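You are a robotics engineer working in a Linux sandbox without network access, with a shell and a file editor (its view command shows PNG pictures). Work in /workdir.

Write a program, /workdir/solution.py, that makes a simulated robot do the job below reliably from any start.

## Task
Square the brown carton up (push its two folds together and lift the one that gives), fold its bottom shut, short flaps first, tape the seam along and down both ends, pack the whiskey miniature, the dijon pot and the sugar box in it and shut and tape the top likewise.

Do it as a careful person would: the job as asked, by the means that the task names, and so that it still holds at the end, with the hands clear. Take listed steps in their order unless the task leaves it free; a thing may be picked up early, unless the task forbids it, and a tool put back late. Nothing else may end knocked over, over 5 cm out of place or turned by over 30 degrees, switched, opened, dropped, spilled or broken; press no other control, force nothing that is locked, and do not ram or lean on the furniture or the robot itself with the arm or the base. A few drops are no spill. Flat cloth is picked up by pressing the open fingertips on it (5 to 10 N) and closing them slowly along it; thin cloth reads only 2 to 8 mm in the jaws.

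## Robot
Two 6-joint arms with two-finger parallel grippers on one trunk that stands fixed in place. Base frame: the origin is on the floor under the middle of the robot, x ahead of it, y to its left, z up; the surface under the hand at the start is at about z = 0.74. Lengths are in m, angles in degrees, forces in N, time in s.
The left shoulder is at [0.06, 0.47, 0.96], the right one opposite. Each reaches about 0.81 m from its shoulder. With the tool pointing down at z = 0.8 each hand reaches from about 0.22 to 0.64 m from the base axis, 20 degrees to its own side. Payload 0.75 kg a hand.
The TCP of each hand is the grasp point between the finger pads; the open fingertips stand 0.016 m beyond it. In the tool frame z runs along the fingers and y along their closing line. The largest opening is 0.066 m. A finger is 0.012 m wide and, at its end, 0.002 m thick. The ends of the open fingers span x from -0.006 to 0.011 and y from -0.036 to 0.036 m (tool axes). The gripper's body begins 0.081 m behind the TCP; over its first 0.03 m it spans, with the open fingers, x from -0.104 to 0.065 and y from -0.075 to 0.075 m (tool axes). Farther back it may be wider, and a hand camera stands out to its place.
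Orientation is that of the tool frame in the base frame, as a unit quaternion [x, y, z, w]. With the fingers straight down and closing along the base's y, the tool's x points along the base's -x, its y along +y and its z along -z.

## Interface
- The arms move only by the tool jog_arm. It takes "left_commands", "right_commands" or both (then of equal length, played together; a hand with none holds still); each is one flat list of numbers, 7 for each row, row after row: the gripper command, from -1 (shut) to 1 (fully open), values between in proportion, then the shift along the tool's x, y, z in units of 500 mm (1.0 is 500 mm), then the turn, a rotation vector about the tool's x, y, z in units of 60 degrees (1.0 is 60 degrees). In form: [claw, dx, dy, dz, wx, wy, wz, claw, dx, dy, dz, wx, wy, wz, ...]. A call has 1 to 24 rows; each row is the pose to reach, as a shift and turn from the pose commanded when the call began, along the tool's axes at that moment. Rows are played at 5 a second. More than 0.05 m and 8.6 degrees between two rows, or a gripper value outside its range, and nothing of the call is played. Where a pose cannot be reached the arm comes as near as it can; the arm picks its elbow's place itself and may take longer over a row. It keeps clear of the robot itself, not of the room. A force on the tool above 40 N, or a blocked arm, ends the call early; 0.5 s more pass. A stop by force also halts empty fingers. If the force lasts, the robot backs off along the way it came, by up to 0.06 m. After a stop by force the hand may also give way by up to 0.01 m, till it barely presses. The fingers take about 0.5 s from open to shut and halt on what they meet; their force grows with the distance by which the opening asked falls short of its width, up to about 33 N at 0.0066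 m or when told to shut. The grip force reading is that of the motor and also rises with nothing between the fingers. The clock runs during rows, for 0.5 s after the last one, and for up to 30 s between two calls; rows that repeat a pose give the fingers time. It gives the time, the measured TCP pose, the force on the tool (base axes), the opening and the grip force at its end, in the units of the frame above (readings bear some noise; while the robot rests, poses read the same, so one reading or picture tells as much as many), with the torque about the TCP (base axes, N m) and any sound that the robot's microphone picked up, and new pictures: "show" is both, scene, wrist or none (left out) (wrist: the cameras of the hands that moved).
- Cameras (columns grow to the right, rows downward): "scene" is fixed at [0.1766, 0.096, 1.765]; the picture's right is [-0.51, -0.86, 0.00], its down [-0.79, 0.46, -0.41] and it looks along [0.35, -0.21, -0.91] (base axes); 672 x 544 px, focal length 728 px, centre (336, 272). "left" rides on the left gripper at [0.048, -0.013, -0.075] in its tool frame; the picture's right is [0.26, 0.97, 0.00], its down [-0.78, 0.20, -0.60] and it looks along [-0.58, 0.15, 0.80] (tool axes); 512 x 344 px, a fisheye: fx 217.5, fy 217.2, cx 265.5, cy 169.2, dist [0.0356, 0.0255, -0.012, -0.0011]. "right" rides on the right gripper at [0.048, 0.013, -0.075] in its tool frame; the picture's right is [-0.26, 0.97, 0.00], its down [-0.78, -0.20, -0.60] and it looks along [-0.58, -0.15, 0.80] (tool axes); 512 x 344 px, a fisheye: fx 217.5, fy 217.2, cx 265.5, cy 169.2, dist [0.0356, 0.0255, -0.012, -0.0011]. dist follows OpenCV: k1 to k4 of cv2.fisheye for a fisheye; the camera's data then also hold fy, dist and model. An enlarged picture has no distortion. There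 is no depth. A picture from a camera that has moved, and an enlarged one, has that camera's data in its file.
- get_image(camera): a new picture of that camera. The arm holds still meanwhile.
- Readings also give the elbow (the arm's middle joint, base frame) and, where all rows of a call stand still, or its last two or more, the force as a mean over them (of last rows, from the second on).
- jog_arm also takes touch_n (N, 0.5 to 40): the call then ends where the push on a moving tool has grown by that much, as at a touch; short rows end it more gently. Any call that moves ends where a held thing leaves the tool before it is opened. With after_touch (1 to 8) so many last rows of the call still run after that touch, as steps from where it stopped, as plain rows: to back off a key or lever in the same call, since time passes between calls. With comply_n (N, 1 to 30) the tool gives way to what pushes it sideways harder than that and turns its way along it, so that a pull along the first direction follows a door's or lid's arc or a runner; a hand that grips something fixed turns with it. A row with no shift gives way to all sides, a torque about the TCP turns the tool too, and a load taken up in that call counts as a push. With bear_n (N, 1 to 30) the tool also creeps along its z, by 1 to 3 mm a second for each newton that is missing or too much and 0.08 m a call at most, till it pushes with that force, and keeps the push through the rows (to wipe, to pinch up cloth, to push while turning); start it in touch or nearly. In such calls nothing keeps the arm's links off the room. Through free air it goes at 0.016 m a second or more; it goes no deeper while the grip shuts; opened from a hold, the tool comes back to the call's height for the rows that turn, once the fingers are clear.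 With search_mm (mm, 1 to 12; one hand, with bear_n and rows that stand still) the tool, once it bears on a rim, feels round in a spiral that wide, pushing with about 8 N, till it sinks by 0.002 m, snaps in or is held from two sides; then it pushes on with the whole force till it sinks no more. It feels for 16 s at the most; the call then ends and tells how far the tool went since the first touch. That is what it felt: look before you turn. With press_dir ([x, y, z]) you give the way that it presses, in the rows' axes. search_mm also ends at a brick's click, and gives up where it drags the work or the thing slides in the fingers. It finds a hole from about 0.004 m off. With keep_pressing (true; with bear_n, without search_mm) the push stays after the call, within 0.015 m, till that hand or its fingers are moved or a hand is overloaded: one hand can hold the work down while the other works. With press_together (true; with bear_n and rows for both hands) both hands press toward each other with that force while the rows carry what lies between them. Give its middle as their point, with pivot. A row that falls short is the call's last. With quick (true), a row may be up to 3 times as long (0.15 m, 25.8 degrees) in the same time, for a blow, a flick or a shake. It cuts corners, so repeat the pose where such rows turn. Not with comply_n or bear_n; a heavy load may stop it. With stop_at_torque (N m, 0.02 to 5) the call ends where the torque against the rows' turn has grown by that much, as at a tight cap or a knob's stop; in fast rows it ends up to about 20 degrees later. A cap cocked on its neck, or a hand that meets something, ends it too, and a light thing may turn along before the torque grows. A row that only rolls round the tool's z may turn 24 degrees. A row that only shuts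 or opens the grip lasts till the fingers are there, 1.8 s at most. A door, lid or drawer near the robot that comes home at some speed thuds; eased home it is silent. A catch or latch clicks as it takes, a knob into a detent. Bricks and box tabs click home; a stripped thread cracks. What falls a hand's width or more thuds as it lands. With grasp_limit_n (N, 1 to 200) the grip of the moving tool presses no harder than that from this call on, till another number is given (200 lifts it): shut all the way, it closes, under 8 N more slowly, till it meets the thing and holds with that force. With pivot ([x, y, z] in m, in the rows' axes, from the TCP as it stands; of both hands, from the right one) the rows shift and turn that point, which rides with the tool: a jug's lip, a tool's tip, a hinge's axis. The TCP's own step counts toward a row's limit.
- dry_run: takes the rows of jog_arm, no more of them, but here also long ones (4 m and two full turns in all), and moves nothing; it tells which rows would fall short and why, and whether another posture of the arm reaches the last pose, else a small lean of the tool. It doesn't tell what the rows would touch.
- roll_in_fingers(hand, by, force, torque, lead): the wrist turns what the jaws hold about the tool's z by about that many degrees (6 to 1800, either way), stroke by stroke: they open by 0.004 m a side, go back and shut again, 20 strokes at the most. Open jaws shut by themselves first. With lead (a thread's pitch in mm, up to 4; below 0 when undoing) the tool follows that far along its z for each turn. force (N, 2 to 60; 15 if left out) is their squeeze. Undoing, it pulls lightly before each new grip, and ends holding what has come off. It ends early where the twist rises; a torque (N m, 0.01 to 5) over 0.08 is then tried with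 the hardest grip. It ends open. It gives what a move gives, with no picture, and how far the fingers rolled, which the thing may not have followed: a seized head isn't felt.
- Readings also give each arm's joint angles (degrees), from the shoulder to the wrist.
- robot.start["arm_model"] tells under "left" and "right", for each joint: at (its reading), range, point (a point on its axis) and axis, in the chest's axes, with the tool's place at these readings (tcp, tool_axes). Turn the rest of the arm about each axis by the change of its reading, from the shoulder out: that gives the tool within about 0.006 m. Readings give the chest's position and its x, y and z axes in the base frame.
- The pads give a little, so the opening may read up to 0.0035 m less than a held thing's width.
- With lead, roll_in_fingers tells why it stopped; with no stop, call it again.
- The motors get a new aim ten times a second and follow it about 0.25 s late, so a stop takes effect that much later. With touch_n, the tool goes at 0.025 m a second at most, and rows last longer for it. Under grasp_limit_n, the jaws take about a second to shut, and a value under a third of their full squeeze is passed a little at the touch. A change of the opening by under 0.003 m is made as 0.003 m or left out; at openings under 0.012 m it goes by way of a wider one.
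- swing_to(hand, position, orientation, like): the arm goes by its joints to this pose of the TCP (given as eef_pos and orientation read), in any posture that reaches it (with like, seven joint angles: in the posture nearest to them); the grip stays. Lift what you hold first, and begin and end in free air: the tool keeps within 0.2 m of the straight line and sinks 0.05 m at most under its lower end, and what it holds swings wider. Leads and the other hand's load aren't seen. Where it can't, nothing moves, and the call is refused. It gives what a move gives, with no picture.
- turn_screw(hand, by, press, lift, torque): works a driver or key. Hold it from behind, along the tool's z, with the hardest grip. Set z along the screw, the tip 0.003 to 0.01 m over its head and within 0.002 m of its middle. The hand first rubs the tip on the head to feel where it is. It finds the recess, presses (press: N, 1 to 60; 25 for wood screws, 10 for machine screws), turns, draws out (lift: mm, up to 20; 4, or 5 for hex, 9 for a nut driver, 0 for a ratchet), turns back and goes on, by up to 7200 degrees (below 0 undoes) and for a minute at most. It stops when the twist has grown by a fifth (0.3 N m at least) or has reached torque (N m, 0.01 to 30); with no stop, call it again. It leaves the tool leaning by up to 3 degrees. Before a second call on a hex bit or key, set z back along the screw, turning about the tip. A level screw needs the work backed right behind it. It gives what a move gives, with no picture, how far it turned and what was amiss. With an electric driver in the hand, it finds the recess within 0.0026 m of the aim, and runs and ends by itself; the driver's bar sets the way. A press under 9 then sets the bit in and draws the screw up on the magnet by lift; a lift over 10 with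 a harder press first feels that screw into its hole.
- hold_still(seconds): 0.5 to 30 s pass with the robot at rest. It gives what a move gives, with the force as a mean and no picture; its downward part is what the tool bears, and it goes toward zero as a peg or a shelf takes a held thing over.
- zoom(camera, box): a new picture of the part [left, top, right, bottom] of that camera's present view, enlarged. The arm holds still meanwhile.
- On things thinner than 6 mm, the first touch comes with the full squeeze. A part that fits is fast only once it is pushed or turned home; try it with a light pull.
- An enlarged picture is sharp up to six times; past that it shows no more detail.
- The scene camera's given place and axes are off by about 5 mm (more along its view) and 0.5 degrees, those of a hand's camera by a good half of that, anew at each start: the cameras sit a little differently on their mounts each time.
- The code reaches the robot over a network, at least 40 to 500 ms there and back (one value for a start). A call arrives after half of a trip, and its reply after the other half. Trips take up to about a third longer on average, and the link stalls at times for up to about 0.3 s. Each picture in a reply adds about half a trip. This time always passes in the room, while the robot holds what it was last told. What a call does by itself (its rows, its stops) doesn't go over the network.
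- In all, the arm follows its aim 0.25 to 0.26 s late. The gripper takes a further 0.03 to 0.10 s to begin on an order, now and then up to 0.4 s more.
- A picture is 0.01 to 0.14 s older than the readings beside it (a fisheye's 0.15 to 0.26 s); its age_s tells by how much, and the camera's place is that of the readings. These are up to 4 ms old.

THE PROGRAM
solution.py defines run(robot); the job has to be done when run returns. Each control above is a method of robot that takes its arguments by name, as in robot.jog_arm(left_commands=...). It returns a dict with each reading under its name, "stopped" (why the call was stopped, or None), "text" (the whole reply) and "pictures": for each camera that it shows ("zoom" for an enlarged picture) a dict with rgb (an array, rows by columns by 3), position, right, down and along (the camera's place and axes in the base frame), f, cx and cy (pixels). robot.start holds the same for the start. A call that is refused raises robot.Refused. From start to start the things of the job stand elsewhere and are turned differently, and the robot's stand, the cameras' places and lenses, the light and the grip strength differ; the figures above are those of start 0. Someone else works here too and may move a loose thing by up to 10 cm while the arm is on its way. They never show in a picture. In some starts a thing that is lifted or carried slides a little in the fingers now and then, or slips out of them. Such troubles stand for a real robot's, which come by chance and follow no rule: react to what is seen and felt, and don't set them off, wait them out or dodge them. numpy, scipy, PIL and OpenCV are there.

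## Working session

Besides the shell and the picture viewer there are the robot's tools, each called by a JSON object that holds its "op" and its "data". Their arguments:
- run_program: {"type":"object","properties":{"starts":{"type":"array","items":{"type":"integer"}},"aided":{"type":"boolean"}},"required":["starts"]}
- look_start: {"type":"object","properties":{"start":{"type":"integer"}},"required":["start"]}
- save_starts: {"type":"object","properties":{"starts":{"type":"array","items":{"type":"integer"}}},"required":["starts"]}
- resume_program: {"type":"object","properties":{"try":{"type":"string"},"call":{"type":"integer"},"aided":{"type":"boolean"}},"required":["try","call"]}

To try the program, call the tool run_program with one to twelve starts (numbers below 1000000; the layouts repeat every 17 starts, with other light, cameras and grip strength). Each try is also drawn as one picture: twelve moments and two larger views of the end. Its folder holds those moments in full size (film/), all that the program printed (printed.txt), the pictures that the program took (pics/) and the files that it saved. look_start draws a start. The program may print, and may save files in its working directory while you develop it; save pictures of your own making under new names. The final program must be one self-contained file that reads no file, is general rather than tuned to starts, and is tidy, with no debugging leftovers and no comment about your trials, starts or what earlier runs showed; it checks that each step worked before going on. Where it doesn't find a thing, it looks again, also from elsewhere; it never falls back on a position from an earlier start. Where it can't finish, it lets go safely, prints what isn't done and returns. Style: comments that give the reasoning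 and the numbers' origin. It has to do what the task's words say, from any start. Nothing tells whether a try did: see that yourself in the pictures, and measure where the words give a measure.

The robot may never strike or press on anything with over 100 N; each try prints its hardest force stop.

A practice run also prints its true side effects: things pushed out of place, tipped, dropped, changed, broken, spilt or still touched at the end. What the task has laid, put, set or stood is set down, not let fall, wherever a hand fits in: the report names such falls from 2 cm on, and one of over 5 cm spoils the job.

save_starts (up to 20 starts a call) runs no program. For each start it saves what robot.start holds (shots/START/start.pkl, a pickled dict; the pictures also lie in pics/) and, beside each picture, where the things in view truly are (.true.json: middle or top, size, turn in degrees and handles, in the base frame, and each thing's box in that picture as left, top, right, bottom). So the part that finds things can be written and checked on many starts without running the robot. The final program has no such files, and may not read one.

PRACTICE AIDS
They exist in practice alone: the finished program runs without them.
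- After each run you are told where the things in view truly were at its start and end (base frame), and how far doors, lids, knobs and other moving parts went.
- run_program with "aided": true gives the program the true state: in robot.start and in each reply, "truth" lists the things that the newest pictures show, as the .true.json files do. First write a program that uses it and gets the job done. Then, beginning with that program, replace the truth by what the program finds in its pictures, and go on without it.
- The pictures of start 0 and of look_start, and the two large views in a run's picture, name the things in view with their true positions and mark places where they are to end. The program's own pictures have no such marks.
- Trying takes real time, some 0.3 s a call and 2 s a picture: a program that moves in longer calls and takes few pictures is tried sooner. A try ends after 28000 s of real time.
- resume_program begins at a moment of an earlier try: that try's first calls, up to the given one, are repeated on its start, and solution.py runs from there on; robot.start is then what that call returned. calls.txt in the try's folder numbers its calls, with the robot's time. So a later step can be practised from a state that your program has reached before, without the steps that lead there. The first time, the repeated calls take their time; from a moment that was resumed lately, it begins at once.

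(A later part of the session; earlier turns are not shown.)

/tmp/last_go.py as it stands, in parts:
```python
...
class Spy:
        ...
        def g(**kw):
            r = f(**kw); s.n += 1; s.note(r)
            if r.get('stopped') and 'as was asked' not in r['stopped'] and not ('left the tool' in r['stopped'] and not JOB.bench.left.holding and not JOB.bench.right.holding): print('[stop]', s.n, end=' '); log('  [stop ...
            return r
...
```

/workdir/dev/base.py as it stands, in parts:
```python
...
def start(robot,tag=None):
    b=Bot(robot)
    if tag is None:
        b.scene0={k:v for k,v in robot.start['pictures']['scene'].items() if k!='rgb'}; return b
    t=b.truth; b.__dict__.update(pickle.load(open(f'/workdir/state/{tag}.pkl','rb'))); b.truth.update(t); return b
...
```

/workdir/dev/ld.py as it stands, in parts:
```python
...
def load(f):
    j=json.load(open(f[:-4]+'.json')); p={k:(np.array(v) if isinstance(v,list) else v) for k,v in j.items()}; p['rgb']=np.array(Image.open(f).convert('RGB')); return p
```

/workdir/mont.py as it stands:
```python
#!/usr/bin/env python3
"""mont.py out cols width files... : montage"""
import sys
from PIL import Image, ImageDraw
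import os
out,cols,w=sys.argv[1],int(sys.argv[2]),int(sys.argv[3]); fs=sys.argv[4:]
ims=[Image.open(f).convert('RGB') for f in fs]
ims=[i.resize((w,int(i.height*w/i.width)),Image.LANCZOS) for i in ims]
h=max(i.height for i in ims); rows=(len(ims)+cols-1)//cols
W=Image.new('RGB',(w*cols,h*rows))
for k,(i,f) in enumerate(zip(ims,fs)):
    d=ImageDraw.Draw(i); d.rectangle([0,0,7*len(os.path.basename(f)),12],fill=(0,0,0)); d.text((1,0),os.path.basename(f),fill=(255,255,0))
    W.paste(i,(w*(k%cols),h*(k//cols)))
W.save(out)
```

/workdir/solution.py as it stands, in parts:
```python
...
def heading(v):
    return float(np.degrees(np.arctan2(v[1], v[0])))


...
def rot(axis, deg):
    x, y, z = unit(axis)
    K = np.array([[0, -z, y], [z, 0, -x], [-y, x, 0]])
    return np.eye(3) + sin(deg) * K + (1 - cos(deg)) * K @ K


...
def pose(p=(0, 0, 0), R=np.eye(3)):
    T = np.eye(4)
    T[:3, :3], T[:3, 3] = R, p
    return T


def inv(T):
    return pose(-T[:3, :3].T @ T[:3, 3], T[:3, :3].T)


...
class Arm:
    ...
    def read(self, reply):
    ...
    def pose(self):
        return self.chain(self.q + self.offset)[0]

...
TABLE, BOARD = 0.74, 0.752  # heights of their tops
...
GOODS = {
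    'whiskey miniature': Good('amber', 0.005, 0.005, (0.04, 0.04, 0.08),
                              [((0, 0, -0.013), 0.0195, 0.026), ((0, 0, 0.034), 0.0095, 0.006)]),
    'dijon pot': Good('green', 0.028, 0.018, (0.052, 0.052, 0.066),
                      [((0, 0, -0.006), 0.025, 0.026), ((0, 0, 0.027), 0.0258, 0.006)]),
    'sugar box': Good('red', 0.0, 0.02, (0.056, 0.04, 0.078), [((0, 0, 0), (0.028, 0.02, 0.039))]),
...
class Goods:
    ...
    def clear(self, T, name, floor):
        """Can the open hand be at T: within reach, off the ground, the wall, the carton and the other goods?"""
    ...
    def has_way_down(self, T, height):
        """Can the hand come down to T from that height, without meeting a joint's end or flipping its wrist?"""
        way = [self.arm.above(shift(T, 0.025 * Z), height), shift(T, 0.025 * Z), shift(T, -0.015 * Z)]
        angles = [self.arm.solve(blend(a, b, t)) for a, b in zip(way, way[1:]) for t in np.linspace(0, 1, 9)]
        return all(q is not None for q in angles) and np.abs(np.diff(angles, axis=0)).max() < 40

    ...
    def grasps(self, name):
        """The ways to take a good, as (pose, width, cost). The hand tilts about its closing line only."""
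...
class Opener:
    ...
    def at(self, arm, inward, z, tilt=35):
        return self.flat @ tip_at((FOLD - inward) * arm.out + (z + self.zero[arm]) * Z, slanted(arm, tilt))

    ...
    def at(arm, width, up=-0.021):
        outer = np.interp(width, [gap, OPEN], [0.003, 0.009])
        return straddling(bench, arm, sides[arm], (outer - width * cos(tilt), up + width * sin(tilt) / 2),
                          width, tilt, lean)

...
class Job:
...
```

{"op": "run_program", "data": {"starts": [229,230,231,232,233,234,235,236,237,238,239,244]}}

```text
start 229: the program ran to its end; ended at 1568 s after 836 calls; force stops 0; side effects: none; picture: runs/158_start229/film.png
truly, at the start (base frame, m): brown carton middle [0.322, -0.195, 0.754], turned -90.0 degrees; whiskey miniature middle [0.347, -0.01, 0.792], turned 143.0 degrees; brown carton inside top [0.277, -0.195, 0.825], turned -90.0 degrees; dijon pot middle [0.386, 0.108, 0.785], turned 104.0 degrees; sugar box middle [0.504, -0.025, 0.791], turned -15.0 degrees; brown carton left wall middle [0.322, -0.165, 0.76], turned to 2.0 degrees (shut 90.0, open 0.0); brown carton left top flap middle [0.404, -0.165, 0.76], turned to 0.0 degrees (shut 90.0, open 0.0); brown carton left bottom flap middle [0.24, -0.165, 0.76], turned to 0.0 degrees (shut 90.0, open 0.0); brown carton back top flap middle [0.408, -0.335, 0.763], turned to 0.0 degrees (shut 90.0, open 0.0); brown carton front top flap middle [0.408, -0.195, 0.754], turned to 0.0 degrees (shut 90.0, open 0.0); brown carton back wall middle [0.322, -0.335, 0.763], turned to 178.0 degrees (shut 90.0, open 0.0); brown carton front bottom flap middle [0.236, -0.195, 0.754], turned to 0.0 degrees (shut 90.0, open 0.0); grey packing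 board middle [0.347, -0.265, 0.746], turned -90.0 degrees; carton leaflet middle [0.66, -0.251, 0.873], turned -90.0 degrees; brown carton back bottom flap middle [0.236, -0.335, 0.763], turned to 0.0 degrees (shut 90.0, open 0.0); red tape gun middle [0.346, -0.58, 0.781], turned 0.0 degrees
truly, at the end (base frame, m): brown carton middle [0.378, -0.127, 0.804], turned -176.0 degrees; red tape gun middle [0.362, -0.574, 0.781], turned 0.0 degrees
truly, parts that move: brown carton left wall turns from 90 (shut) to 0 (open) degrees: 2 at the start, 2 to 135 on the way, 87.7 at the end; brown carton left top flap turns from 90 (shut) to 0 (open) degrees: 0 at the start, -0.2 to 166.7 on the way, 93.3 at the end; brown carton left bottom flap turns from 90 (shut) to 0 (open) degrees: 0 at the start, 0 to 154.8 on the way, 89.7 at the end; brown carton back top flap turns from 90 (shut) to 0 (open) degrees: 0 at the start, -107.9 to 90.4 on the way, 90.2 at the end; brown carton front top flap turns from 90 (shut) to 0 (open) degrees: 0 at the start, -109.7 to 90.5 on the way, 90.2 at the end; brown carton back wall turns from 90 (shut) to 0 (open) degrees: 178 at the start, 45 to 178 on the way, 92.3 at the end; brown carton front bottom flap turns from 90 (shut) to 0 (open) degrees: 0 at the start, -0.2 to 90.4 on the way, 90 at the end; brown carton back bottom flap turns from 90 (shut) to 0 (open) degrees: 0 at the start, 0 to 90.4 on the way, 90 at the end
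The carton is packed and taped at both ends.

start 230: the program ran to its end; ended at 172 s after 113 calls; force stops 0; side effects: none; picture: runs/158_start230/film.png
truly, at the start (base frame, m): brown carton middle [0.428, -0.157, 0.754], turned -90.0 degrees; whiskey miniature middle [0.345, 0.157, 0.792], turned 141.0 degrees; brown carton inside top [0.383, -0.157, 0.825], turned -90.0 degrees; dijon pot middle [0.476, 0.256, 0.766], turned -2.0 degrees; sugar box middle [0.598, 0.102, 0.791], turned 97.0 degrees; brown carton back wall middle [0.428, -0.297, 0.763], turned to 178.0 degrees (shut 90.0, open 0.0); brown carton back bottom flap middle [0.342, -0.297, 0.763], turned to 0.0 degrees (shut 90.0, open 0.0); brown carton front bottom flap middle [0.342, -0.157, 0.754], turned to 0.0 degrees (shut 90.0, open 0.0); brown carton left wall middle [0.428, -0.127, 0.76], turned to 2.0 degrees (shut 90.0, open 0.0); brown carton left bottom flap middle [0.346, -0.127, 0.76], turned to 0.0 degrees (shut 90.0, open 0.0); grey packing board middle [0.453, -0.227, 0.746], turned -90.0 degrees; brown carton back top flap middle [0.514, -0.297, 0.763], turned to 0.0 degrees (shut 90.0, open 0.0); brown carton front top flap middle [0.514, -0.157, 0.754], turned to 0.0 degrees (shut 90.0, open 0.0); brown carton left top flap middle [0.511, -0.127, 0.76], turned to 0.0 degrees (shut 90.0, open 0.0); red tape gun middle [0.451, -0.542, 0.781], turned 0.0 degrees; carton leaflet middle [0.772, -0.151, 0.873], turned -88.0 degrees
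truly, at the end (base frame, m): brown carton middle [0.428, -0.157, 0.754], turned -90.0 degrees; whiskey miniature middle [0.345, 0.157, 0.792], turned 141.0 degrees; brown carton inside top [0.383, -0.157, 0.825], turned -90.0 degrees; dijon pot middle [0.476, 0.256, 0.766], turned -2.0 degrees; sugar box middle [0.598, 0.102, 0.791], turned 97.0 degrees; red tape gun middle [0.451, -0.542, 0.781], turned 0.0 degrees
truly, parts that move: brown carton back wall turns from 90 (shut) to 0 (open) degrees: 178 at the start, 178 to 178 on the way, 178 at the end; brown carton back bottom flap turns from 90 (shut) to 0 (open) degrees: 0 at the start, 0 to 0 on the way, 0 at the end; brown carton front bottom flap turns from 90 (shut) to 0 (open) degrees: 0 at the start, 0 to 0 on the way, 0 at the end; brown carton left wall turns from 90 (shut) to 0 (open) degrees: 2 at the start, 2 to 2 on the way, 2 at the end; brown carton left bottom flap turns from 90 (shut) to 0 (open) degrees: 0 at the start, 0 to 0 on the way, 0 at the end; brown carton back top flap turns from 90 (shut) to 0 (open) degrees: 0 at the start, 0 to 0 on the way, 0 at the end; brown carton front top flap turns from 90 (shut) to 0 (open) degrees: 0 at the start, 0 to 0 on the way, 0 at the end; brown carton left top flap turns from 90 (shut) to 0 (open) degrees: 0 at the start, 0 to 0 on the way, 0 at the end
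Trouble with setting the goods aside: the hand cannot get at the dijon pot.
Trouble with setting the goods aside: the hand cannot get at the dijon pot.
Trouble with setting the goods aside: the hand cannot get at the dijon pot.
Not done: setting the goods aside; squaring the carton up; standing it bottom up; folding the bottom's short flaps; turning it lengthwise; folding the bottom's long flaps; taping the bottom; turning the carton over; opening its top; packing the goods; shutting the top; taping the top; leaving the tape gun in its place; taking the hands clear.

start 231: the program ran to its end; ended at 1741 s after 957 calls; force stops 0; side effects: none; picture: runs/158_start231/film.png
truly, at the start (base frame, m): whiskey miniature middle [0.51, 0.194, 0.792], turned 76.0 degrees; brown carton inside top [0.428, -0.093, 0.825], turned -87.0 degrees; dijon pot middle [0.492, 0.11, 0.785], turned -112.0 degrees; sugar box middle [0.616, 0.108, 0.791], turned -108.0 degrees; brown carton back bottom flap middle [0.394, -0.235, 0.763], turned to 0.0 degrees (shut 90.0, open 0.0); brown carton front bottom flap middle [0.386, -0.096, 0.754], turned to 0.0 degrees (shut 90.0, open 0.0); brown carton left bottom flap middle [0.388, -0.065, 0.76], turned to 0.0 degrees (shut 90.0, open 0.0); brown carton right bottom flap middle [0.4, -0.265, 0.756], turned to -0.0 degrees (shut 90.0, open 0.0); brown carton back wall middle [0.481, -0.23, 0.763], turned to 178.0 degrees (shut 90.0, open 0.0); grey packing board middle [0.452, -0.224, 0.746], turned -91.0 degrees; brown carton left wall middle [0.47, -0.06, 0.76], turned to 2.0 degrees (shut 90.0, open 0.0); brown carton right wall middle [0.482, -0.26, 0.756], turned to 2.0 degrees (shut 90.0, open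 0.0); brown carton back top flap middle [0.567, -0.225, 0.763], turned to 0.0 degrees (shut 90.0, open 0.0); brown carton left top flap middle [0.553, -0.055, 0.76], turned to 0.0 degrees (shut 90.0, open 0.0); brown carton front top flap middle [0.558, -0.085, 0.754], turned to 0.0 degrees (shut 90.0, open 0.0); brown carton right top flap middle [0.565, -0.255, 0.756], turned to -0.0 degrees (shut 90.0, open 0.0)
truly, at the end (base frame, m): brown carton middle [0.411, -0.141, 0.804], turned 176.0 degrees
truly, parts that move: brown carton back bottom flap turns from 90 (shut) to 0 (open) degrees: 0 at the start, 0 to 90.4 on the way, 90 at the end; brown carton front bottom flap turns from 90 (shut) to 0 (open) degrees: 0 at the start, 0 to 90.4 on the way, 90 at the end; brown carton left bottom flap turns from 90 (shut) to 0 (open) degrees: 0 at the start, 0 to 172 on the way, 89.7 at the end; brown carton right bottom flap turns from 90 (shut) to 0 (open) degrees: -0 at the start, -0 to 159 on the way, 89.7 at the end; brown carton back wall turns from 90 (shut) to 0 (open) degrees: 178 at the start, 45 to 178 on the way, 92.6 at the end; brown carton left wall turns from 90 (shut) to 0 (open) degrees: 2 at the start, 2 to 135 on the way, 87.4 at the end; brown carton right wall turns from 90 (shut) to 0 (open) degrees: 2 at the start, 2 to 135 on the way, 87.4 at the end; brown carton back top flap turns from 90 (shut) to 0 (open) degrees: 0 at the start, -106.8 to 90.4 on the way, 90.2 at the end
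The carton is packed and taped at both ends.

start 232: the program ran to its end; ended at 1650 s after 846 calls; force stops 0; side effects: none; picture: runs/158_start232/film.png
truly, at the start (base frame, m): brown carton middle [0.326, -0.14, 0.754], turned -90.0 degrees; whiskey miniature middle [0.27, 0.003, 0.792], turned -73.0 degrees; brown carton inside top [0.281, -0.139, 0.825], turned -90.0 degrees; dijon pot middle [0.251, 0.136, 0.785], turned 12.0 degrees; sugar box middle [0.518, 0.074, 0.791], turned 6.0 degrees; brown carton left wall middle [0.326, -0.109, 0.76], turned to 2.0 degrees (shut 90.0, open 0.0); brown carton left top flap middle [0.408, -0.11, 0.76], turned to 0.0 degrees (shut 90.0, open 0.0); brown carton left bottom flap middle [0.243, -0.109, 0.76], turned to 0.0 degrees (shut 90.0, open 0.0); brown carton front top flap middle [0.412, -0.14, 0.754], turned to 0.0 degrees (shut 90.0, open 0.0); brown carton back wall middle [0.325, -0.279, 0.763], turned to 178.0 degrees (shut 90.0, open 0.0); brown carton front bottom flap middle [0.239, -0.139, 0.754], turned to 0.0 degrees (shut 90.0, open 0.0); grey packing board middle [0.35, -0.21, 0.746], turned -90.0 degrees; brown carton back bottom flap middle [0.239, -0.279, 0.763], turned to 0.0 degrees (shut 90.0, open 0.0); brown carton back top flap middle [0.412, -0.28, 0.763], turned to 0.0 degrees (shut 90.0, open 0.0)
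truly, at the end (base frame, m): brown carton middle [0.375, -0.125, 0.804], turned -176.0 degrees; red tape gun middle [0.367, -0.519, 0.781], turned 0.0 degrees
truly, parts that move: brown carton left wall turns from 90 (shut) to 0 (open) degrees: 2 at the start, 2 to 135.1 on the way, 87.3 at the end; brown carton left top flap turns from 90 (shut) to 0 (open) degrees: 0 at the start, 0 to 164.9 on the way, 92.9 at the end; brown carton left bottom flap turns from 90 (shut) to 0 (open) degrees: 0 at the start, 0 to 164.5 on the way, 92.5 at the end; brown carton front top flap turns from 90 (shut) to 0 (open) degrees: 0 at the start, -109.1 to 90.4 on the way, 90.2 at the end; brown carton back wall turns from 90 (shut) to 0 (open) degrees: 178 at the start, 45 to 178 on the way, 92.7 at the end; brown carton front bottom flap turns from 90 (shut) to 0 (open) degrees: 0 at the start, -0.2 to 90.5 on the way, 90 at the end; brown carton back bottom flap turns from 90 (shut) to 0 (open) degrees: 0 at the start, 0 to 90.4 on the way, 90.1 at the end; brown carton back top flap turns from 90 (shut) to 0 (open) degrees: 0 at the start, -107.8 to 90.4 on the way, 90.2 at the end
The carton is packed and taped at both ends.

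start 233: the program ran to its end; ended at 1619 s after 889 calls; force stops 0; side effects: none; picture: runs/158_start233/film.png
truly, at the start (base frame, m): whiskey miniature middle [0.542, 0.191, 0.792], turned -36.0 degrees; brown carton inside top [0.427, -0.145, 0.825], turned -90.0 degrees; dijon pot middle [0.492, -0.005, 0.785], turned 104.0 degrees; sugar box middle [0.574, 0.012, 0.791], turned 95.0 degrees; brown carton left bottom flap middle [0.39, -0.115, 0.76], turned to 0.0 degrees (shut 90.0, open 0.0); brown carton left wall middle [0.472, -0.115, 0.76], turned to 2.0 degrees (shut 90.0, open 0.0); brown carton front bottom flap middle [0.386, -0.145, 0.754], turned to 0.0 degrees (shut 90.0, open 0.0); brown carton left top flap middle [0.554, -0.115, 0.76], turned to 0.0 degrees (shut 90.0, open 0.0); brown carton back bottom flap middle [0.386, -0.285, 0.763], turned to 0.0 degrees (shut 90.0, open 0.0); brown carton front top flap middle [0.558, -0.145, 0.754], turned to 0.0 degrees (shut 90.0, open 0.0); brown carton back wall middle [0.472, -0.285, 0.763], turned to 178.0 degrees (shut 90.0, open 0.0); grey packing board middle [0.497, -0.215, 0.746], turned -90.0 degrees; brown carton back top flap middle [0.558, -0.285, 0.763], turned to 0.0 degrees (shut 90.0, open 0.0)
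truly, at the end (base frame, m): brown carton middle [0.424, -0.142, 0.804], turned 178.0 degrees
truly, parts that move: brown carton left bottom flap turns from 90 (shut) to 0 (open) degrees: 0 at the start, 0 to 157.5 on the way, 89.7 at the end; brown carton left wall turns from 90 (shut) to 0 (open) degrees: 2 at the start, 2 to 135 on the way, 87.4 at the end; brown carton front bottom flap turns from 90 (shut) to 0 (open) degrees: 0 at the start, -0.3 to 90.4 on the way, 90 at the end; brown carton left top flap turns from 90 (shut) to 0 (open) degrees: 0 at the start, 0 to 163.8 on the way, 91.6 at the end; brown carton back bottom flap turns from 90 (shut) to 0 (open) degrees: 0 at the start, 0 to 90.3 on the way, 90 at the end; brown carton front top flap turns from 90 (shut) to 0 (open) degrees: 0 at the start, -110.1 to 90.4 on the way, 90.2 at the end; brown carton back wall turns from 90 (shut) to 0 (open) degrees: 178 at the start, 45 to 178 on the way, 92.6 at the end; brown carton back top flap turns from 90 (shut) to 0 (open) degrees: 0 at the start, -107.5 to 90.4 on the way, 90.2 at the end
The carton is packed and taped at both ends.

start 234: the program ran to its end; ended at 698 s after 412 calls; force stops 3, the hardest at 40 N; side effects: none; picture: runs/158_start234/film.png
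truly, at the start (base frame, m): whiskey miniature middle [0.367, 0.146, 0.792], turned 76.0 degrees; brown carton inside top [0.482, -0.112, 0.825], turned -101.0 degrees; dijon pot middle [0.506, 0.102, 0.785], turned 24.0 degrees; sugar box middle [0.648, 0.169, 0.791], turned -173.0 degrees; brown carton front bottom flap middle [0.441, -0.104, 0.754], turned to 0.0 degrees (shut 90.0, open 0.0); brown carton left bottom flap middle [0.45, -0.075, 0.76], turned to 0.0 degrees (shut 90.0, open 0.0); brown carton back bottom flap middle [0.415, -0.241, 0.763], turned to 0.0 degrees (shut 90.0, open 0.0); brown carton right bottom flap middle [0.413, -0.272, 0.756], turned to -0.0 degrees (shut 90.0, open 0.0); grey packing board middle [0.5, -0.172, 0.746], turned -90.0 degrees; brown carton left wall middle [0.531, -0.09, 0.76], turned to 2.0 degrees (shut 90.0, open 0.0); brown carton back wall middle [0.5, -0.258, 0.763], turned to 178.0 degrees (shut 90.0, open 0.0); brown carton right wall middle [0.494, -0.287, 0.756], turned to 2.0 degrees (shut 90.0, open 0.0)
truly, at the end (base frame, m): brown carton middle [0.409, -0.137, 0.873], turned -5.0 degrees; whiskey miniature middle [0.303, 0.464, 0.78], turned 76.0 degrees; brown carton inside top [0.415, -0.065, 0.918], turned -5.0 degrees; dijon pot middle [0.425, 0.461, 0.773], turned 24.0 degrees; sugar box middle [0.548, 0.464, 0.779], turned -160.0 degrees
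truly, parts that move: brown carton front bottom flap turns from 90 (shut) to 0 (open) degrees: 0 at the start, -0.6 to 90.9 on the way, 51.7 at the end; brown carton left bottom flap turns from 90 (shut) to 0 (open) degrees: 0 at the start, 0 to 151.3 on the way, 89.3 at the end; brown carton back bottom flap turns from 90 (shut) to 0 (open) degrees: 0 at the start, 0 to 90.7 on the way, 51.2 at the end; brown carton right bottom flap turns from 90 (shut) to 0 (open) degrees: -0 at the start, -0 to 158.7 on the way, 89.5 at the end; brown carton left wall turns from 90 (shut) to 0 (open) degrees: 2 at the start, 2 to 135 on the way, 87.2 at the end; brown carton back wall turns from 90 (shut) to 0 (open) degrees: 178 at the start, 45 to 178 on the way, 92.8 at the end; brown carton right wall turns from 90 (shut) to 0 (open) degrees: 2 at the start, 2 to 135 on the way, 87.3 at the end; brown carton left top flap turns from 90 (shut) to 0 (open) degrees: 0 at the start, 0 to 0 on the way, 0 at the end
Trouble with taping the bottom: stopped in row 10 (right hand): the force on the tool passed its limit at 40 N (the readings are from after the stop) (hand on the other arm); the commanded pose is now the measured one.
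Trouble with taping the bottom: stopped in row 10 (right hand): the force on the tool passed its limit at 40 N (the readings are from after the stop) (hand on the other arm); the commanded pose is now the measured one.
Trouble with taping the bottom: stopped in row 10 (right hand): the force on the tool passed its limit at 40 N (the readings are from after the stop) (hand on the other arm); the commanded pose is now the measured one.
Not done: taping the bottom; turning the carton over; opening its top; packing the goods; shutting the top; taping the top; leaving the tape gun in its place; taking the hands clear.

start 235: the program ran to its end; ended at 1503 s after 851 calls; force stops 0; side effects: none; picture: runs/158_start235/film.png
truly, at the start (base frame, m): brown carton middle [0.36, -0.263, 0.754], turned -85.0 degrees; whiskey miniature middle [0.314, -0.007, 0.792], turned 22.0 degrees; brown carton inside top [0.316, -0.267, 0.825], turned -85.0 degrees; dijon pot middle [0.338, 0.137, 0.778], turned -74.0 degrees; sugar box middle [0.49, -0.057, 0.791], turned -41.0 degrees; brown carton back wall middle [0.373, -0.402, 0.763], turned to 178.0 degrees (shut 90.0, open 0.0); brown carton back bottom flap middle [0.287, -0.41, 0.763], turned to 0.0 degrees (shut 90.0, open 0.0); brown carton back top flap middle [0.459, -0.394, 0.763], turned to 0.0 degrees (shut 90.0, open 0.0); grey packing board middle [0.349, -0.31, 0.746], turned -89.0 degrees; brown carton front bottom flap middle [0.274, -0.271, 0.754], turned to 0.0 degrees (shut 90.0, open 0.0); red tape gun middle [0.352, -0.625, 0.781], turned 1.0 degrees; brown carton left wall middle [0.357, -0.233, 0.76], turned to 2.0 degrees (shut 90.0, open 0.0); brown carton left bottom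 flap middle [0.275, -0.241, 0.76], turned to 0.0 degrees (shut 90.0, open 0.0); brown carton front top flap middle [0.446, -0.255, 0.754], turned to 0.0 degrees (shut 90.0, open 0.0); brown carton left top flap middle [0.439, -0.225, 0.76], turned to 0.0 degrees (shut 90.0, open 0.0); carton leaflet middle [0.661, -0.306, 0.873], turned -92.0 degrees
truly, at the end (base frame, m): brown carton middle [0.377, -0.125, 0.804], turned -175.0 degrees; red tape gun middle [0.372, -0.617, 0.781], turned 0.0 degrees
truly, parts that move: brown carton back wall turns from 90 (shut) to 0 (open) degrees: 178 at the start, 45 to 178 on the way, 92.7 at the end; brown carton back bottom flap turns from 90 (shut) to 0 (open) degrees: 0 at the start, 0 to 90.4 on the way, 90 at the end; brown carton back top flap turns from 90 (shut) to 0 (open) degrees: 0 at the start, -110 to 90.4 on the way, 90.2 at the end; brown carton front bottom flap turns from 90 (shut) to 0 (open) degrees: 0 at the start, -0.4 to 90.4 on the way, 90 at the end; brown carton left wall turns from 90 (shut) to 0 (open) degrees: 2 at the start, 2 to 135 on the way, 87.3 at the end; brown carton left bottom flap turns from 90 (shut) to 0 (open) degrees: 0 at the start, 0 to 164 on the way, 89.7 at the end; brown carton front top flap turns from 90 (shut) to 0 (open) degrees: 0 at the start, -109.2 to 90.4 on the way, 90.2 at the end; brown carton left top flap turns from 90 (shut) to 0 (open) degrees: 0 at the start, -0.4 to 167.6 on the way, 92.6 at the end
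The carton is packed and taped at both ends.

start 236: the program ran to its end; ended at 1650 s after 843 calls; force stops 0; side effects: none; picture: runs/158_start236/film.png
truly, at the start (base frame, m): brown carton middle [0.37, -0.114, 0.754], turned -90.0 degrees; whiskey miniature middle [0.381, 0.102, 0.792], turned -163.0 degrees; brown carton inside top [0.325, -0.114, 0.825], turned -90.0 degrees; dijon pot middle [0.406, 0.03, 0.785], turned 80.0 degrees; sugar box middle [0.528, 0.006, 0.791], turned 3.0 degrees; brown carton left bottom flap middle [0.288, -0.084, 0.76], turned to 0.0 degrees (shut 90.0, open 0.0); brown carton left wall middle [0.37, -0.084, 0.76], turned to 2.0 degrees (shut 90.0, open 0.0); brown carton left top flap middle [0.453, -0.084, 0.76], turned to 0.0 degrees (shut 90.0, open 0.0); brown carton front bottom flap middle [0.284, -0.114, 0.754], turned to 0.0 degrees (shut 90.0, open 0.0); brown carton back bottom flap middle [0.284, -0.254, 0.763], turned to 0.0 degrees (shut 90.0, open 0.0); brown carton back wall middle [0.37, -0.254, 0.763], turned to 178.0 degrees (shut 90.0, open 0.0); brown carton front top flap middle [0.456, -0.114, 0.754], turned to 0.0 degrees (shut 90.0, open 0.0); grey packing board middle [0.395, -0.184, 0.746], turned -90.0 degrees; brown carton back top flap middle [0.457, -0.254, 0.763], turned to 0.0 degrees (shut 90.0, open 0.0)
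truly, at the end (base frame, m): brown carton middle [0.405, -0.135, 0.804], turned 179.0 degrees; red tape gun middle [0.422, -0.496, 0.781], turned -1.0 degrees
truly, parts that move: brown carton left bottom flap turns from 90 (shut) to 0 (open) degrees: 0 at the start, 0 to 162.5 on the way, 89.7 at the end; brown carton left wall turns from 90 (shut) to 0 (open) degrees: 2 at the start, 2 to 135 on the way, 87.4 at the end; brown carton left top flap turns from 90 (shut) to 0 (open) degrees: 0 at the start, -0.6 to 165.1 on the way, 93.4 at the end; brown carton front bottom flap turns from 90 (shut) to 0 (open) degrees: 0 at the start, -0.4 to 90.4 on the way, 90 at the end; brown carton back bottom flap turns from 90 (shut) to 0 (open) degrees: 0 at the start, 0 to 90.4 on the way, 90 at the end; brown carton back wall turns from 90 (shut) to 0 (open) degrees: 178 at the start, 45 to 178 on the way, 92.6 at the end; brown carton front top flap turns from 90 (shut) to 0 (open) degrees: 0 at the start, -111.4 to 90.4 on the way, 90.2 at the end; brown carton back top flap turns from 90 (shut) to 0 (open) degrees: 0 at the start, -108.5 to 90.4 on the way, 90.2 at the end
The carton is packed and taped at both ends.

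start 237: the program ran to its end; ended at 1560 s after 863 calls; force stops 0; side effects: none; picture: runs/158_start237/film.png
truly, at the start (base frame, m): brown carton middle [0.322, -0.195, 0.754], turned -90.0 degrees; whiskey miniature middle [0.315, 0.219, 0.759], turned 180.0 degrees; brown carton inside top [0.277, -0.195, 0.825], turned -90.0 degrees; dijon pot middle [0.239, -0.009, 0.785], turned 82.0 degrees; sugar box middle [0.479, -0.018, 0.791], turned -65.0 degrees; brown carton back top flap middle [0.408, -0.335, 0.763], turned to 0.0 degrees (shut 90.0, open 0.0); brown carton left wall middle [0.322, -0.165, 0.76], turned to 2.0 degrees (shut 90.0, open 0.0); brown carton left top flap middle [0.404, -0.165, 0.76], turned to 0.0 degrees (shut 90.0, open 0.0); brown carton back wall middle [0.322, -0.335, 0.763], turned to 178.0 degrees (shut 90.0, open 0.0); brown carton left bottom flap middle [0.24, -0.165, 0.76], turned to 0.0 degrees (shut 90.0, open 0.0); brown carton front top flap middle [0.408, -0.195, 0.754], turned to 0.0 degrees (shut 90.0, open 0.0); grey packing board middle [0.347, -0.265, 0.746], turned -90.0 degrees; brown carton back bottom flap middle [0.236, -0.335, 0.763], turned to 0.0 degrees (shut 90.0, open 0.0); brown carton front bottom flap middle [0.236, -0.195, 0.754], turned to 0.0 degrees (shut 90.0, open 0.0); red tape gun middle [0.346, -0.58, 0.781], turned 0.0 degrees; carton leaflet middle [0.675, -0.221, 0.873], turned -97.0 degrees
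truly, at the end (base frame, m): brown carton middle [0.367, -0.128, 0.804], turned -177.0 degrees; red tape gun middle [0.362, -0.577, 0.781], turned 0.0 degrees
truly, parts that move: brown carton back top flap turns from 90 (shut) to 0 (open) degrees: 0 at the start, -109.2 to 90.4 on the way, 90.2 at the end; brown carton left wall turns from 90 (shut) to 0 (open) degrees: 2 at the start, 2 to 135 on the way, 87.3 at the end; brown carton left top flap turns from 90 (shut) to 0 (open) degrees: 0 at the start, 0 to 163.4 on the way, 91.3 at the end; brown carton back wall turns from 90 (shut) to 0 (open) degrees: 178 at the start, 45 to 178 on the way, 92.7 at the end; brown carton left bottom flap turns from 90 (shut) to 0 (open) degrees: 0 at the start, 0 to 156.8 on the way, 89.7 at the end; brown carton front top flap turns from 90 (shut) to 0 (open) degrees: 0 at the start, -113.5 to 90.4 on the way, 90.2 at the end; brown carton back bottom flap turns from 90 (shut) to 0 (open) degrees: 0 at the start, 0 to 90.4 on the way, 90 at the end; brown carton front bottom flap turns from 90 (shut) to 0 (open) degrees: 0 at the start, -0.6 to 90.4 on the way, 90 at the end
The carton is packed and taped at both ends.

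start 238: the program ran to its end; ended at 1567 s after 906 calls; force stops 0; side effects: none; picture: runs/158_start238/film.png
truly, at the start (base frame, m): brown carton middle [0.475, -0.152, 0.754], turned -89.0 degrees; whiskey miniature middle [0.468, 0.252, 0.759], turned 3.0 degrees; brown carton inside top [0.431, -0.153, 0.825], turned -89.0 degrees; dijon pot middle [0.45, 0.055, 0.785], turned -140.0 degrees; sugar box middle [0.632, 0.076, 0.791], turned 144.0 degrees; brown carton left bottom flap middle [0.392, -0.124, 0.76], turned to 0.0 degrees (shut 90.0, open 0.0); brown carton front bottom flap middle [0.389, -0.154, 0.754], turned to 0.0 degrees (shut 90.0, open 0.0); brown carton back bottom flap middle [0.392, -0.294, 0.763], turned to 0.0 degrees (shut 90.0, open 0.0); brown carton left wall middle [0.474, -0.122, 0.76], turned to 2.0 degrees (shut 90.0, open 0.0); brown carton back wall middle [0.478, -0.292, 0.763], turned to 178.0 degrees (shut 90.0, open 0.0); grey packing board middle [0.502, -0.222, 0.746], turned -89.0 degrees; brown carton left top flap middle [0.557, -0.12, 0.76], turned to 0.0 degrees (shut 90.0, open 0.0); brown carton front top flap middle [0.561, -0.151, 0.754], turned to 0.0 degrees (shut 90.0, open 0.0); brown carton back top flap middle [0.564, -0.29, 0.763], turned to 0.0 degrees (shut 90.0, open 0.0)
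truly, at the end (base frame, m): brown carton middle [0.425, -0.148, 0.804], turned 177.0 degrees
truly, parts that move: brown carton left bottom flap turns from 90 (shut) to 0 (open) degrees: 0 at the start, 0 to 162.8 on the way, 89.7 at the end; brown carton front bottom flap turns from 90 (shut) to 0 (open) degrees: 0 at the start, -1.1 to 90.4 on the way, 90 at the end; brown carton back bottom flap turns from 90 (shut) to 0 (open) degrees: 0 at the start, 0 to 90.4 on the way, 90 at the end; brown carton left wall turns from 90 (shut) to 0 (open) degrees: 2 at the start, 2 to 135 on the way, 87.3 at the end; brown carton back wall turns from 90 (shut) to 0 (open) degrees: 178 at the start, 45 to 178 on the way, 92.7 at the end; brown carton left top flap turns from 90 (shut) to 0 (open) degrees: 0 at the start, -0.9 to 163.7 on the way, 94.1 at the end; brown carton front top flap turns from 90 (shut) to 0 (open) degrees: 0 at the start, -109.9 to 90.5 on the way, 90.2 at the end; brown carton back top flap turns from 90 (shut) to 0 (open) degrees: 0 at the start, -104 to 90.4 on the way, 90.2 at the end
The carton is packed and taped at both ends.

start 239: the program ran to its end; ended at 1465 s after 841 calls; force stops 0; side effects: none; picture: runs/158_start239/film.png
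truly, at the start (base frame, m): whiskey miniature middle [0.373, 0.244, 0.792], turned -170.0 degrees; brown carton inside top [0.383, -0.081, 0.825], turned -79.0 degrees; dijon pot middle [0.385, 0.088, 0.785], turned -176.0 degrees; sugar box middle [0.597, 0.137, 0.791], turned -101.0 degrees; brown carton left bottom flap middle [0.34, -0.059, 0.76], turned to 0.0 degrees (shut 90.0, open 0.0); brown carton front bottom flap middle [0.342, -0.089, 0.754], turned to 0.0 degrees (shut 90.0, open 0.0); brown carton back bottom flap middle [0.369, -0.226, 0.763], turned to 0.0 degrees (shut 90.0, open 0.0); brown carton left wall middle [0.421, -0.043, 0.76], turned to 2.0 degrees (shut 90.0, open 0.0); brown carton back wall middle [0.454, -0.21, 0.763], turned to 178.0 degrees (shut 90.0, open 0.0); grey packing board middle [0.447, -0.165, 0.746], turned -90.0 degrees; brown carton left top flap middle [0.502, -0.027, 0.76], turned to 0.0 degrees (shut 90.0, open 0.0); brown carton front top flap middle [0.512, -0.056, 0.754], turned to 0.0 degrees (shut 90.0, open 0.0); brown carton back top flap middle [0.538, -0.194, 0.763], turned to 0.0 degrees (shut 90.0, open 0.0)
truly, at the end (base frame, m): brown carton middle [0.409, -0.138, 0.804], turned 180.0 degrees
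truly, parts that move: brown carton left bottom flap turns from 90 (shut) to 0 (open) degrees: 0 at the start, 0 to 160.9 on the way, 89.7 at the end; brown carton front bottom flap turns from 90 (shut) to 0 (open) degrees: 0 at the start, -0.4 to 90.4 on the way, 90 at the end; brown carton back bottom flap turns from 90 (shut) to 0 (open) degrees: 0 at the start, 0 to 90.4 on the way, 90 at the end; brown carton left wall turns from 90 (shut) to 0 (open) degrees: 2 at the start, 2 to 135 on the way, 87.4 at the end; brown carton back wall turns from 90 (shut) to 0 (open) degrees: 178 at the start, 45 to 178 on the way, 92.6 at the end; brown carton left top flap turns from 90 (shut) to 0 (open) degrees: 0 at the start, -0.4 to 167.1 on the way, 92.1 at the end; brown carton front top flap turns from 90 (shut) to 0 (open) degrees: 0 at the start, -111 to 90.4 on the way, 90.2 at the end; brown carton back top flap turns from 90 (shut) to 0 (open) degrees: 0 at the start, -108.7 to 90.4 on the way, 90.2 at the end
The carton is packed and taped at both ends.

start 244: the program ran to its end; ended at 1710 s after 927 calls; force stops 0; side effects: none; picture: runs/158_start244/film.png
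truly, at the start (base frame, m): whiskey miniature middle [0.273, -0.007, 0.792], turned -127.0 degrees; brown carton inside top [0.358, -0.231, 0.825], turned -91.0 degrees; dijon pot middle [0.397, 0.154, 0.785], turned 68.0 degrees; sugar box middle [0.425, -0.04, 0.791], turned 97.0 degrees; brown carton back bottom flap middle [0.314, -0.37, 0.763], turned to 0.0 degrees (shut 90.0, open 0.0); brown carton front bottom flap middle [0.316, -0.23, 0.754], turned to 0.0 degrees (shut 90.0, open 0.0); brown carton back wall middle [0.4, -0.372, 0.763], turned to 178.0 degrees (shut 90.0, open 0.0); brown carton left bottom flap middle [0.321, -0.2, 0.76], turned to 0.0 degrees (shut 90.0, open 0.0); grey packing board middle [0.352, -0.238, 0.746], turned -91.0 degrees; brown carton left wall middle [0.403, -0.202, 0.76], turned to 2.0 degrees (shut 90.0, open 0.0); brown carton back top flap middle [0.487, -0.373, 0.763], turned to 0.0 degrees (shut 90.0, open 0.0); brown carton front top flap middle [0.489, -0.233, 0.754], turned to 0.0 degrees (shut 90.0, open 0.0); brown carton left top flap middle [0.486, -0.203, 0.76], turned to 0.0 degrees (shut 90.0, open 0.0); red tape gun middle [0.346, -0.553, 0.781], turned -1.0 degrees; carton leaflet middle [0.657, -0.265, 0.873], turned -90.0 degrees
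truly, at the end (base frame, m): brown carton middle [0.377, -0.134, 0.804], turned -178.0 degrees; red tape gun middle [0.369, -0.545, 0.781], turned -1.0 degrees
truly, parts that move: brown carton back bottom flap turns from 90 (shut) to 0 (open) degrees: 0 at the start, 0 to 90.5 on the way, 90 at the end; brown carton front bottom flap turns from 90 (shut) to 0 (open) degrees: 0 at the start, -0.7 to 90.5 on the way, 90 at the end; brown carton back wall turns from 90 (shut) to 0 (open) degrees: 178 at the start, 45 to 178 on the way, 92.6 at the end; brown carton left bottom flap turns from 90 (shut) to 0 (open) degrees: 0 at the start, 0 to 160.5 on the way, 91.5 at the end; brown carton left wall turns from 90 (shut) to 0 (open) degrees: 2 at the start, 2 to 135 on the way, 87.4 at the end; brown carton back top flap turns from 90 (shut) to 0 (open) degrees: 0 at the start, -110.1 to 90.4 on the way, 90.2 at the end; brown carton front top flap turns from 90 (shut) to 0 (open) degrees: 0 at the start, -112.4 to 90.4 on the way, 90.2 at the end; brown carton left top flap turns from 90 (shut) to 0 (open) degrees: 0 at the start, -0.2 to 164.2 on the way, 91.5 at the end
The carton is packed and taped at both ends.
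```

```bash
cd /workdir; tail -n +330 runs/158_start234/calls.txt | awk '{printf "%s:%s:%s ", $1,$2,substr($4,1,3)}'; echo; ls runs/158_start234/pics | grep png | sort -n | awk -F_ '$1>360' | tr '\n' ' '; ls runs/158_start234/film; cat > /tmp/t.py <<'E'
import pickle,sys
exec(open('/workdir/solution.py').read())
class R: start=pickle.load(open('/workdir/shots/300/start.pkl','rb'))
J=Job(R); g=J.goods; b=J.bench
import itertools
for dx,dy,turn in ((0,0,-2),(0.004,0.003,2),(-0.004,-0.003,-6),(0,0,178),(0,0,88),(0,0,-92)):
    g.at={'whiskey miniature':pose([0.31,0.46,0.78]),'sugar box':pose([0.598,0.102,0.791],rot(Z,97))}
    name='dijon pot'; good=GOODS[name]
    T=g.at[name]=pose([0.476+dx,0.256+dy,0.766],rot(Z,turn)@rot(Y,90))
    for place in g.ASIDE[1:2]:
        targets = [(0, pose([*place, TABLE + good.size[2] / 2], rot(Z, a))) for a in range(0, 360, 20)]
        lying = TABLE + np.abs(T[2, :3]) @ good.size / 2
        targets += [(200 + abs(a) / 2, pose([*place, lying], rot(Z, a + 90 - heading(T[:3, 2])) @ T[:3, :3])) for a in range(-60, 61, 20)]
        G_=g.grasps(name); ok=[(c,t@inv(T)@G) for G,w,e in G_ for c,t in targets if g.clear(t@inv(T)@G,name,TABLE)]
        print(turn,place,len(G_),len(ok),sum(c==0 for c,Q in ok),sum(g.has_way_down(Q,g.LOW) for c,Q in ok))
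E
python3 /tmp/t.py; cd runs/158_start230/pics; python3 /workdir/mont.py /workdir/v/b.png 4 400 $(ls *.png | sort -n | tail -8)
```

```text
330:553.3:jog 331:557.8:jog 332:558.7:jog 333:559.5:jog 334:561.2:jog 335:562.0:jog 336:564.1:jog 337:565.0:jog 338:565.8:jog 339:566.7:jog 340:567.5:jog 341:567.7:get 342:567.9:get 343:568.1:get 344:573.7:jog 345:576.0:jog 346:577.3:jog 347:578.4:jog 348:579.2:jog 349:580.1:jog 350:584.8:jog 351:585.9:jog 352:587.1:jog 353:588.2:jog 354:589.3:jog 355:592.4:jog 356:593.2:jog 357:595.6:jog 358:596.5:jog 359:597.3:jog 360:598.2:jog 361:598.3:get 362:598.6:get 363:598.8:get 364:603.2:get 365:608.4:jog 366:611.0:jog 367:612.8:jog 368:614.9:jog 369:615.8:jog 370:619.7:jog 371:623.5:jog 372:624.4:jog 373:625.2:jog 374:626.1:jog 375:627.0:jog 376:627.8:jog 377:633.1:jog 378:634.0:jog 379:634.9:jog 380:635.7:jog 381:635.9:get 382:636.1:get 383:636.3:get 384:639.9:get 385:645.3:jog 386:647.8:jog 387:649.5:jog 388:651.5:jog 389:652.4:jog 390:656.3:jog 391:660.1:jog 392:661.0:jog 393:661.8:jog 394:662.7:jog 395:668.0:jog 396:668.8:jog 397:669.7:jog 398:670.6:jog 399:670.7:get 400:670.9:get 401:671.1:get 402:675.2:get 403:680.6:jog 404:683.2:jog 405:684.9:jog 406:687.1:jog 407:688.0:jog 408:691.9:jog 409:695.8:jog 410:696.6:jog 411:697.5:jog 412:698.4:jog 
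380_left.png 381_right.png 382_scene.png 401_left.png 402_right.png 403_scene.png 404_scene.png 422_left.png 423_right.png 424_scene.png 425_scene.png 440_left.png 441_right.png 442_scene.png 443_scene.png 00_0s.png
01_40s.png
02_89s.png
03_124s.png
04_178s.png
05_279s.png
06_347s.png
07_500s.png
08_564s.png
09_599s.png
10_640s.png
11_698s.png
-2 (0.43, 0.46) 23 149 7 149
2 (0.43, 0.46) 23 149 7 149
-6 (0.43, 0.46) 23 149 7 149
178 (0.43, 0.46) 23 229 108 229
88 (0.43, 0.46) 30 265 108 265
-92 (0.43, 0.46) 30 243 80 243
```

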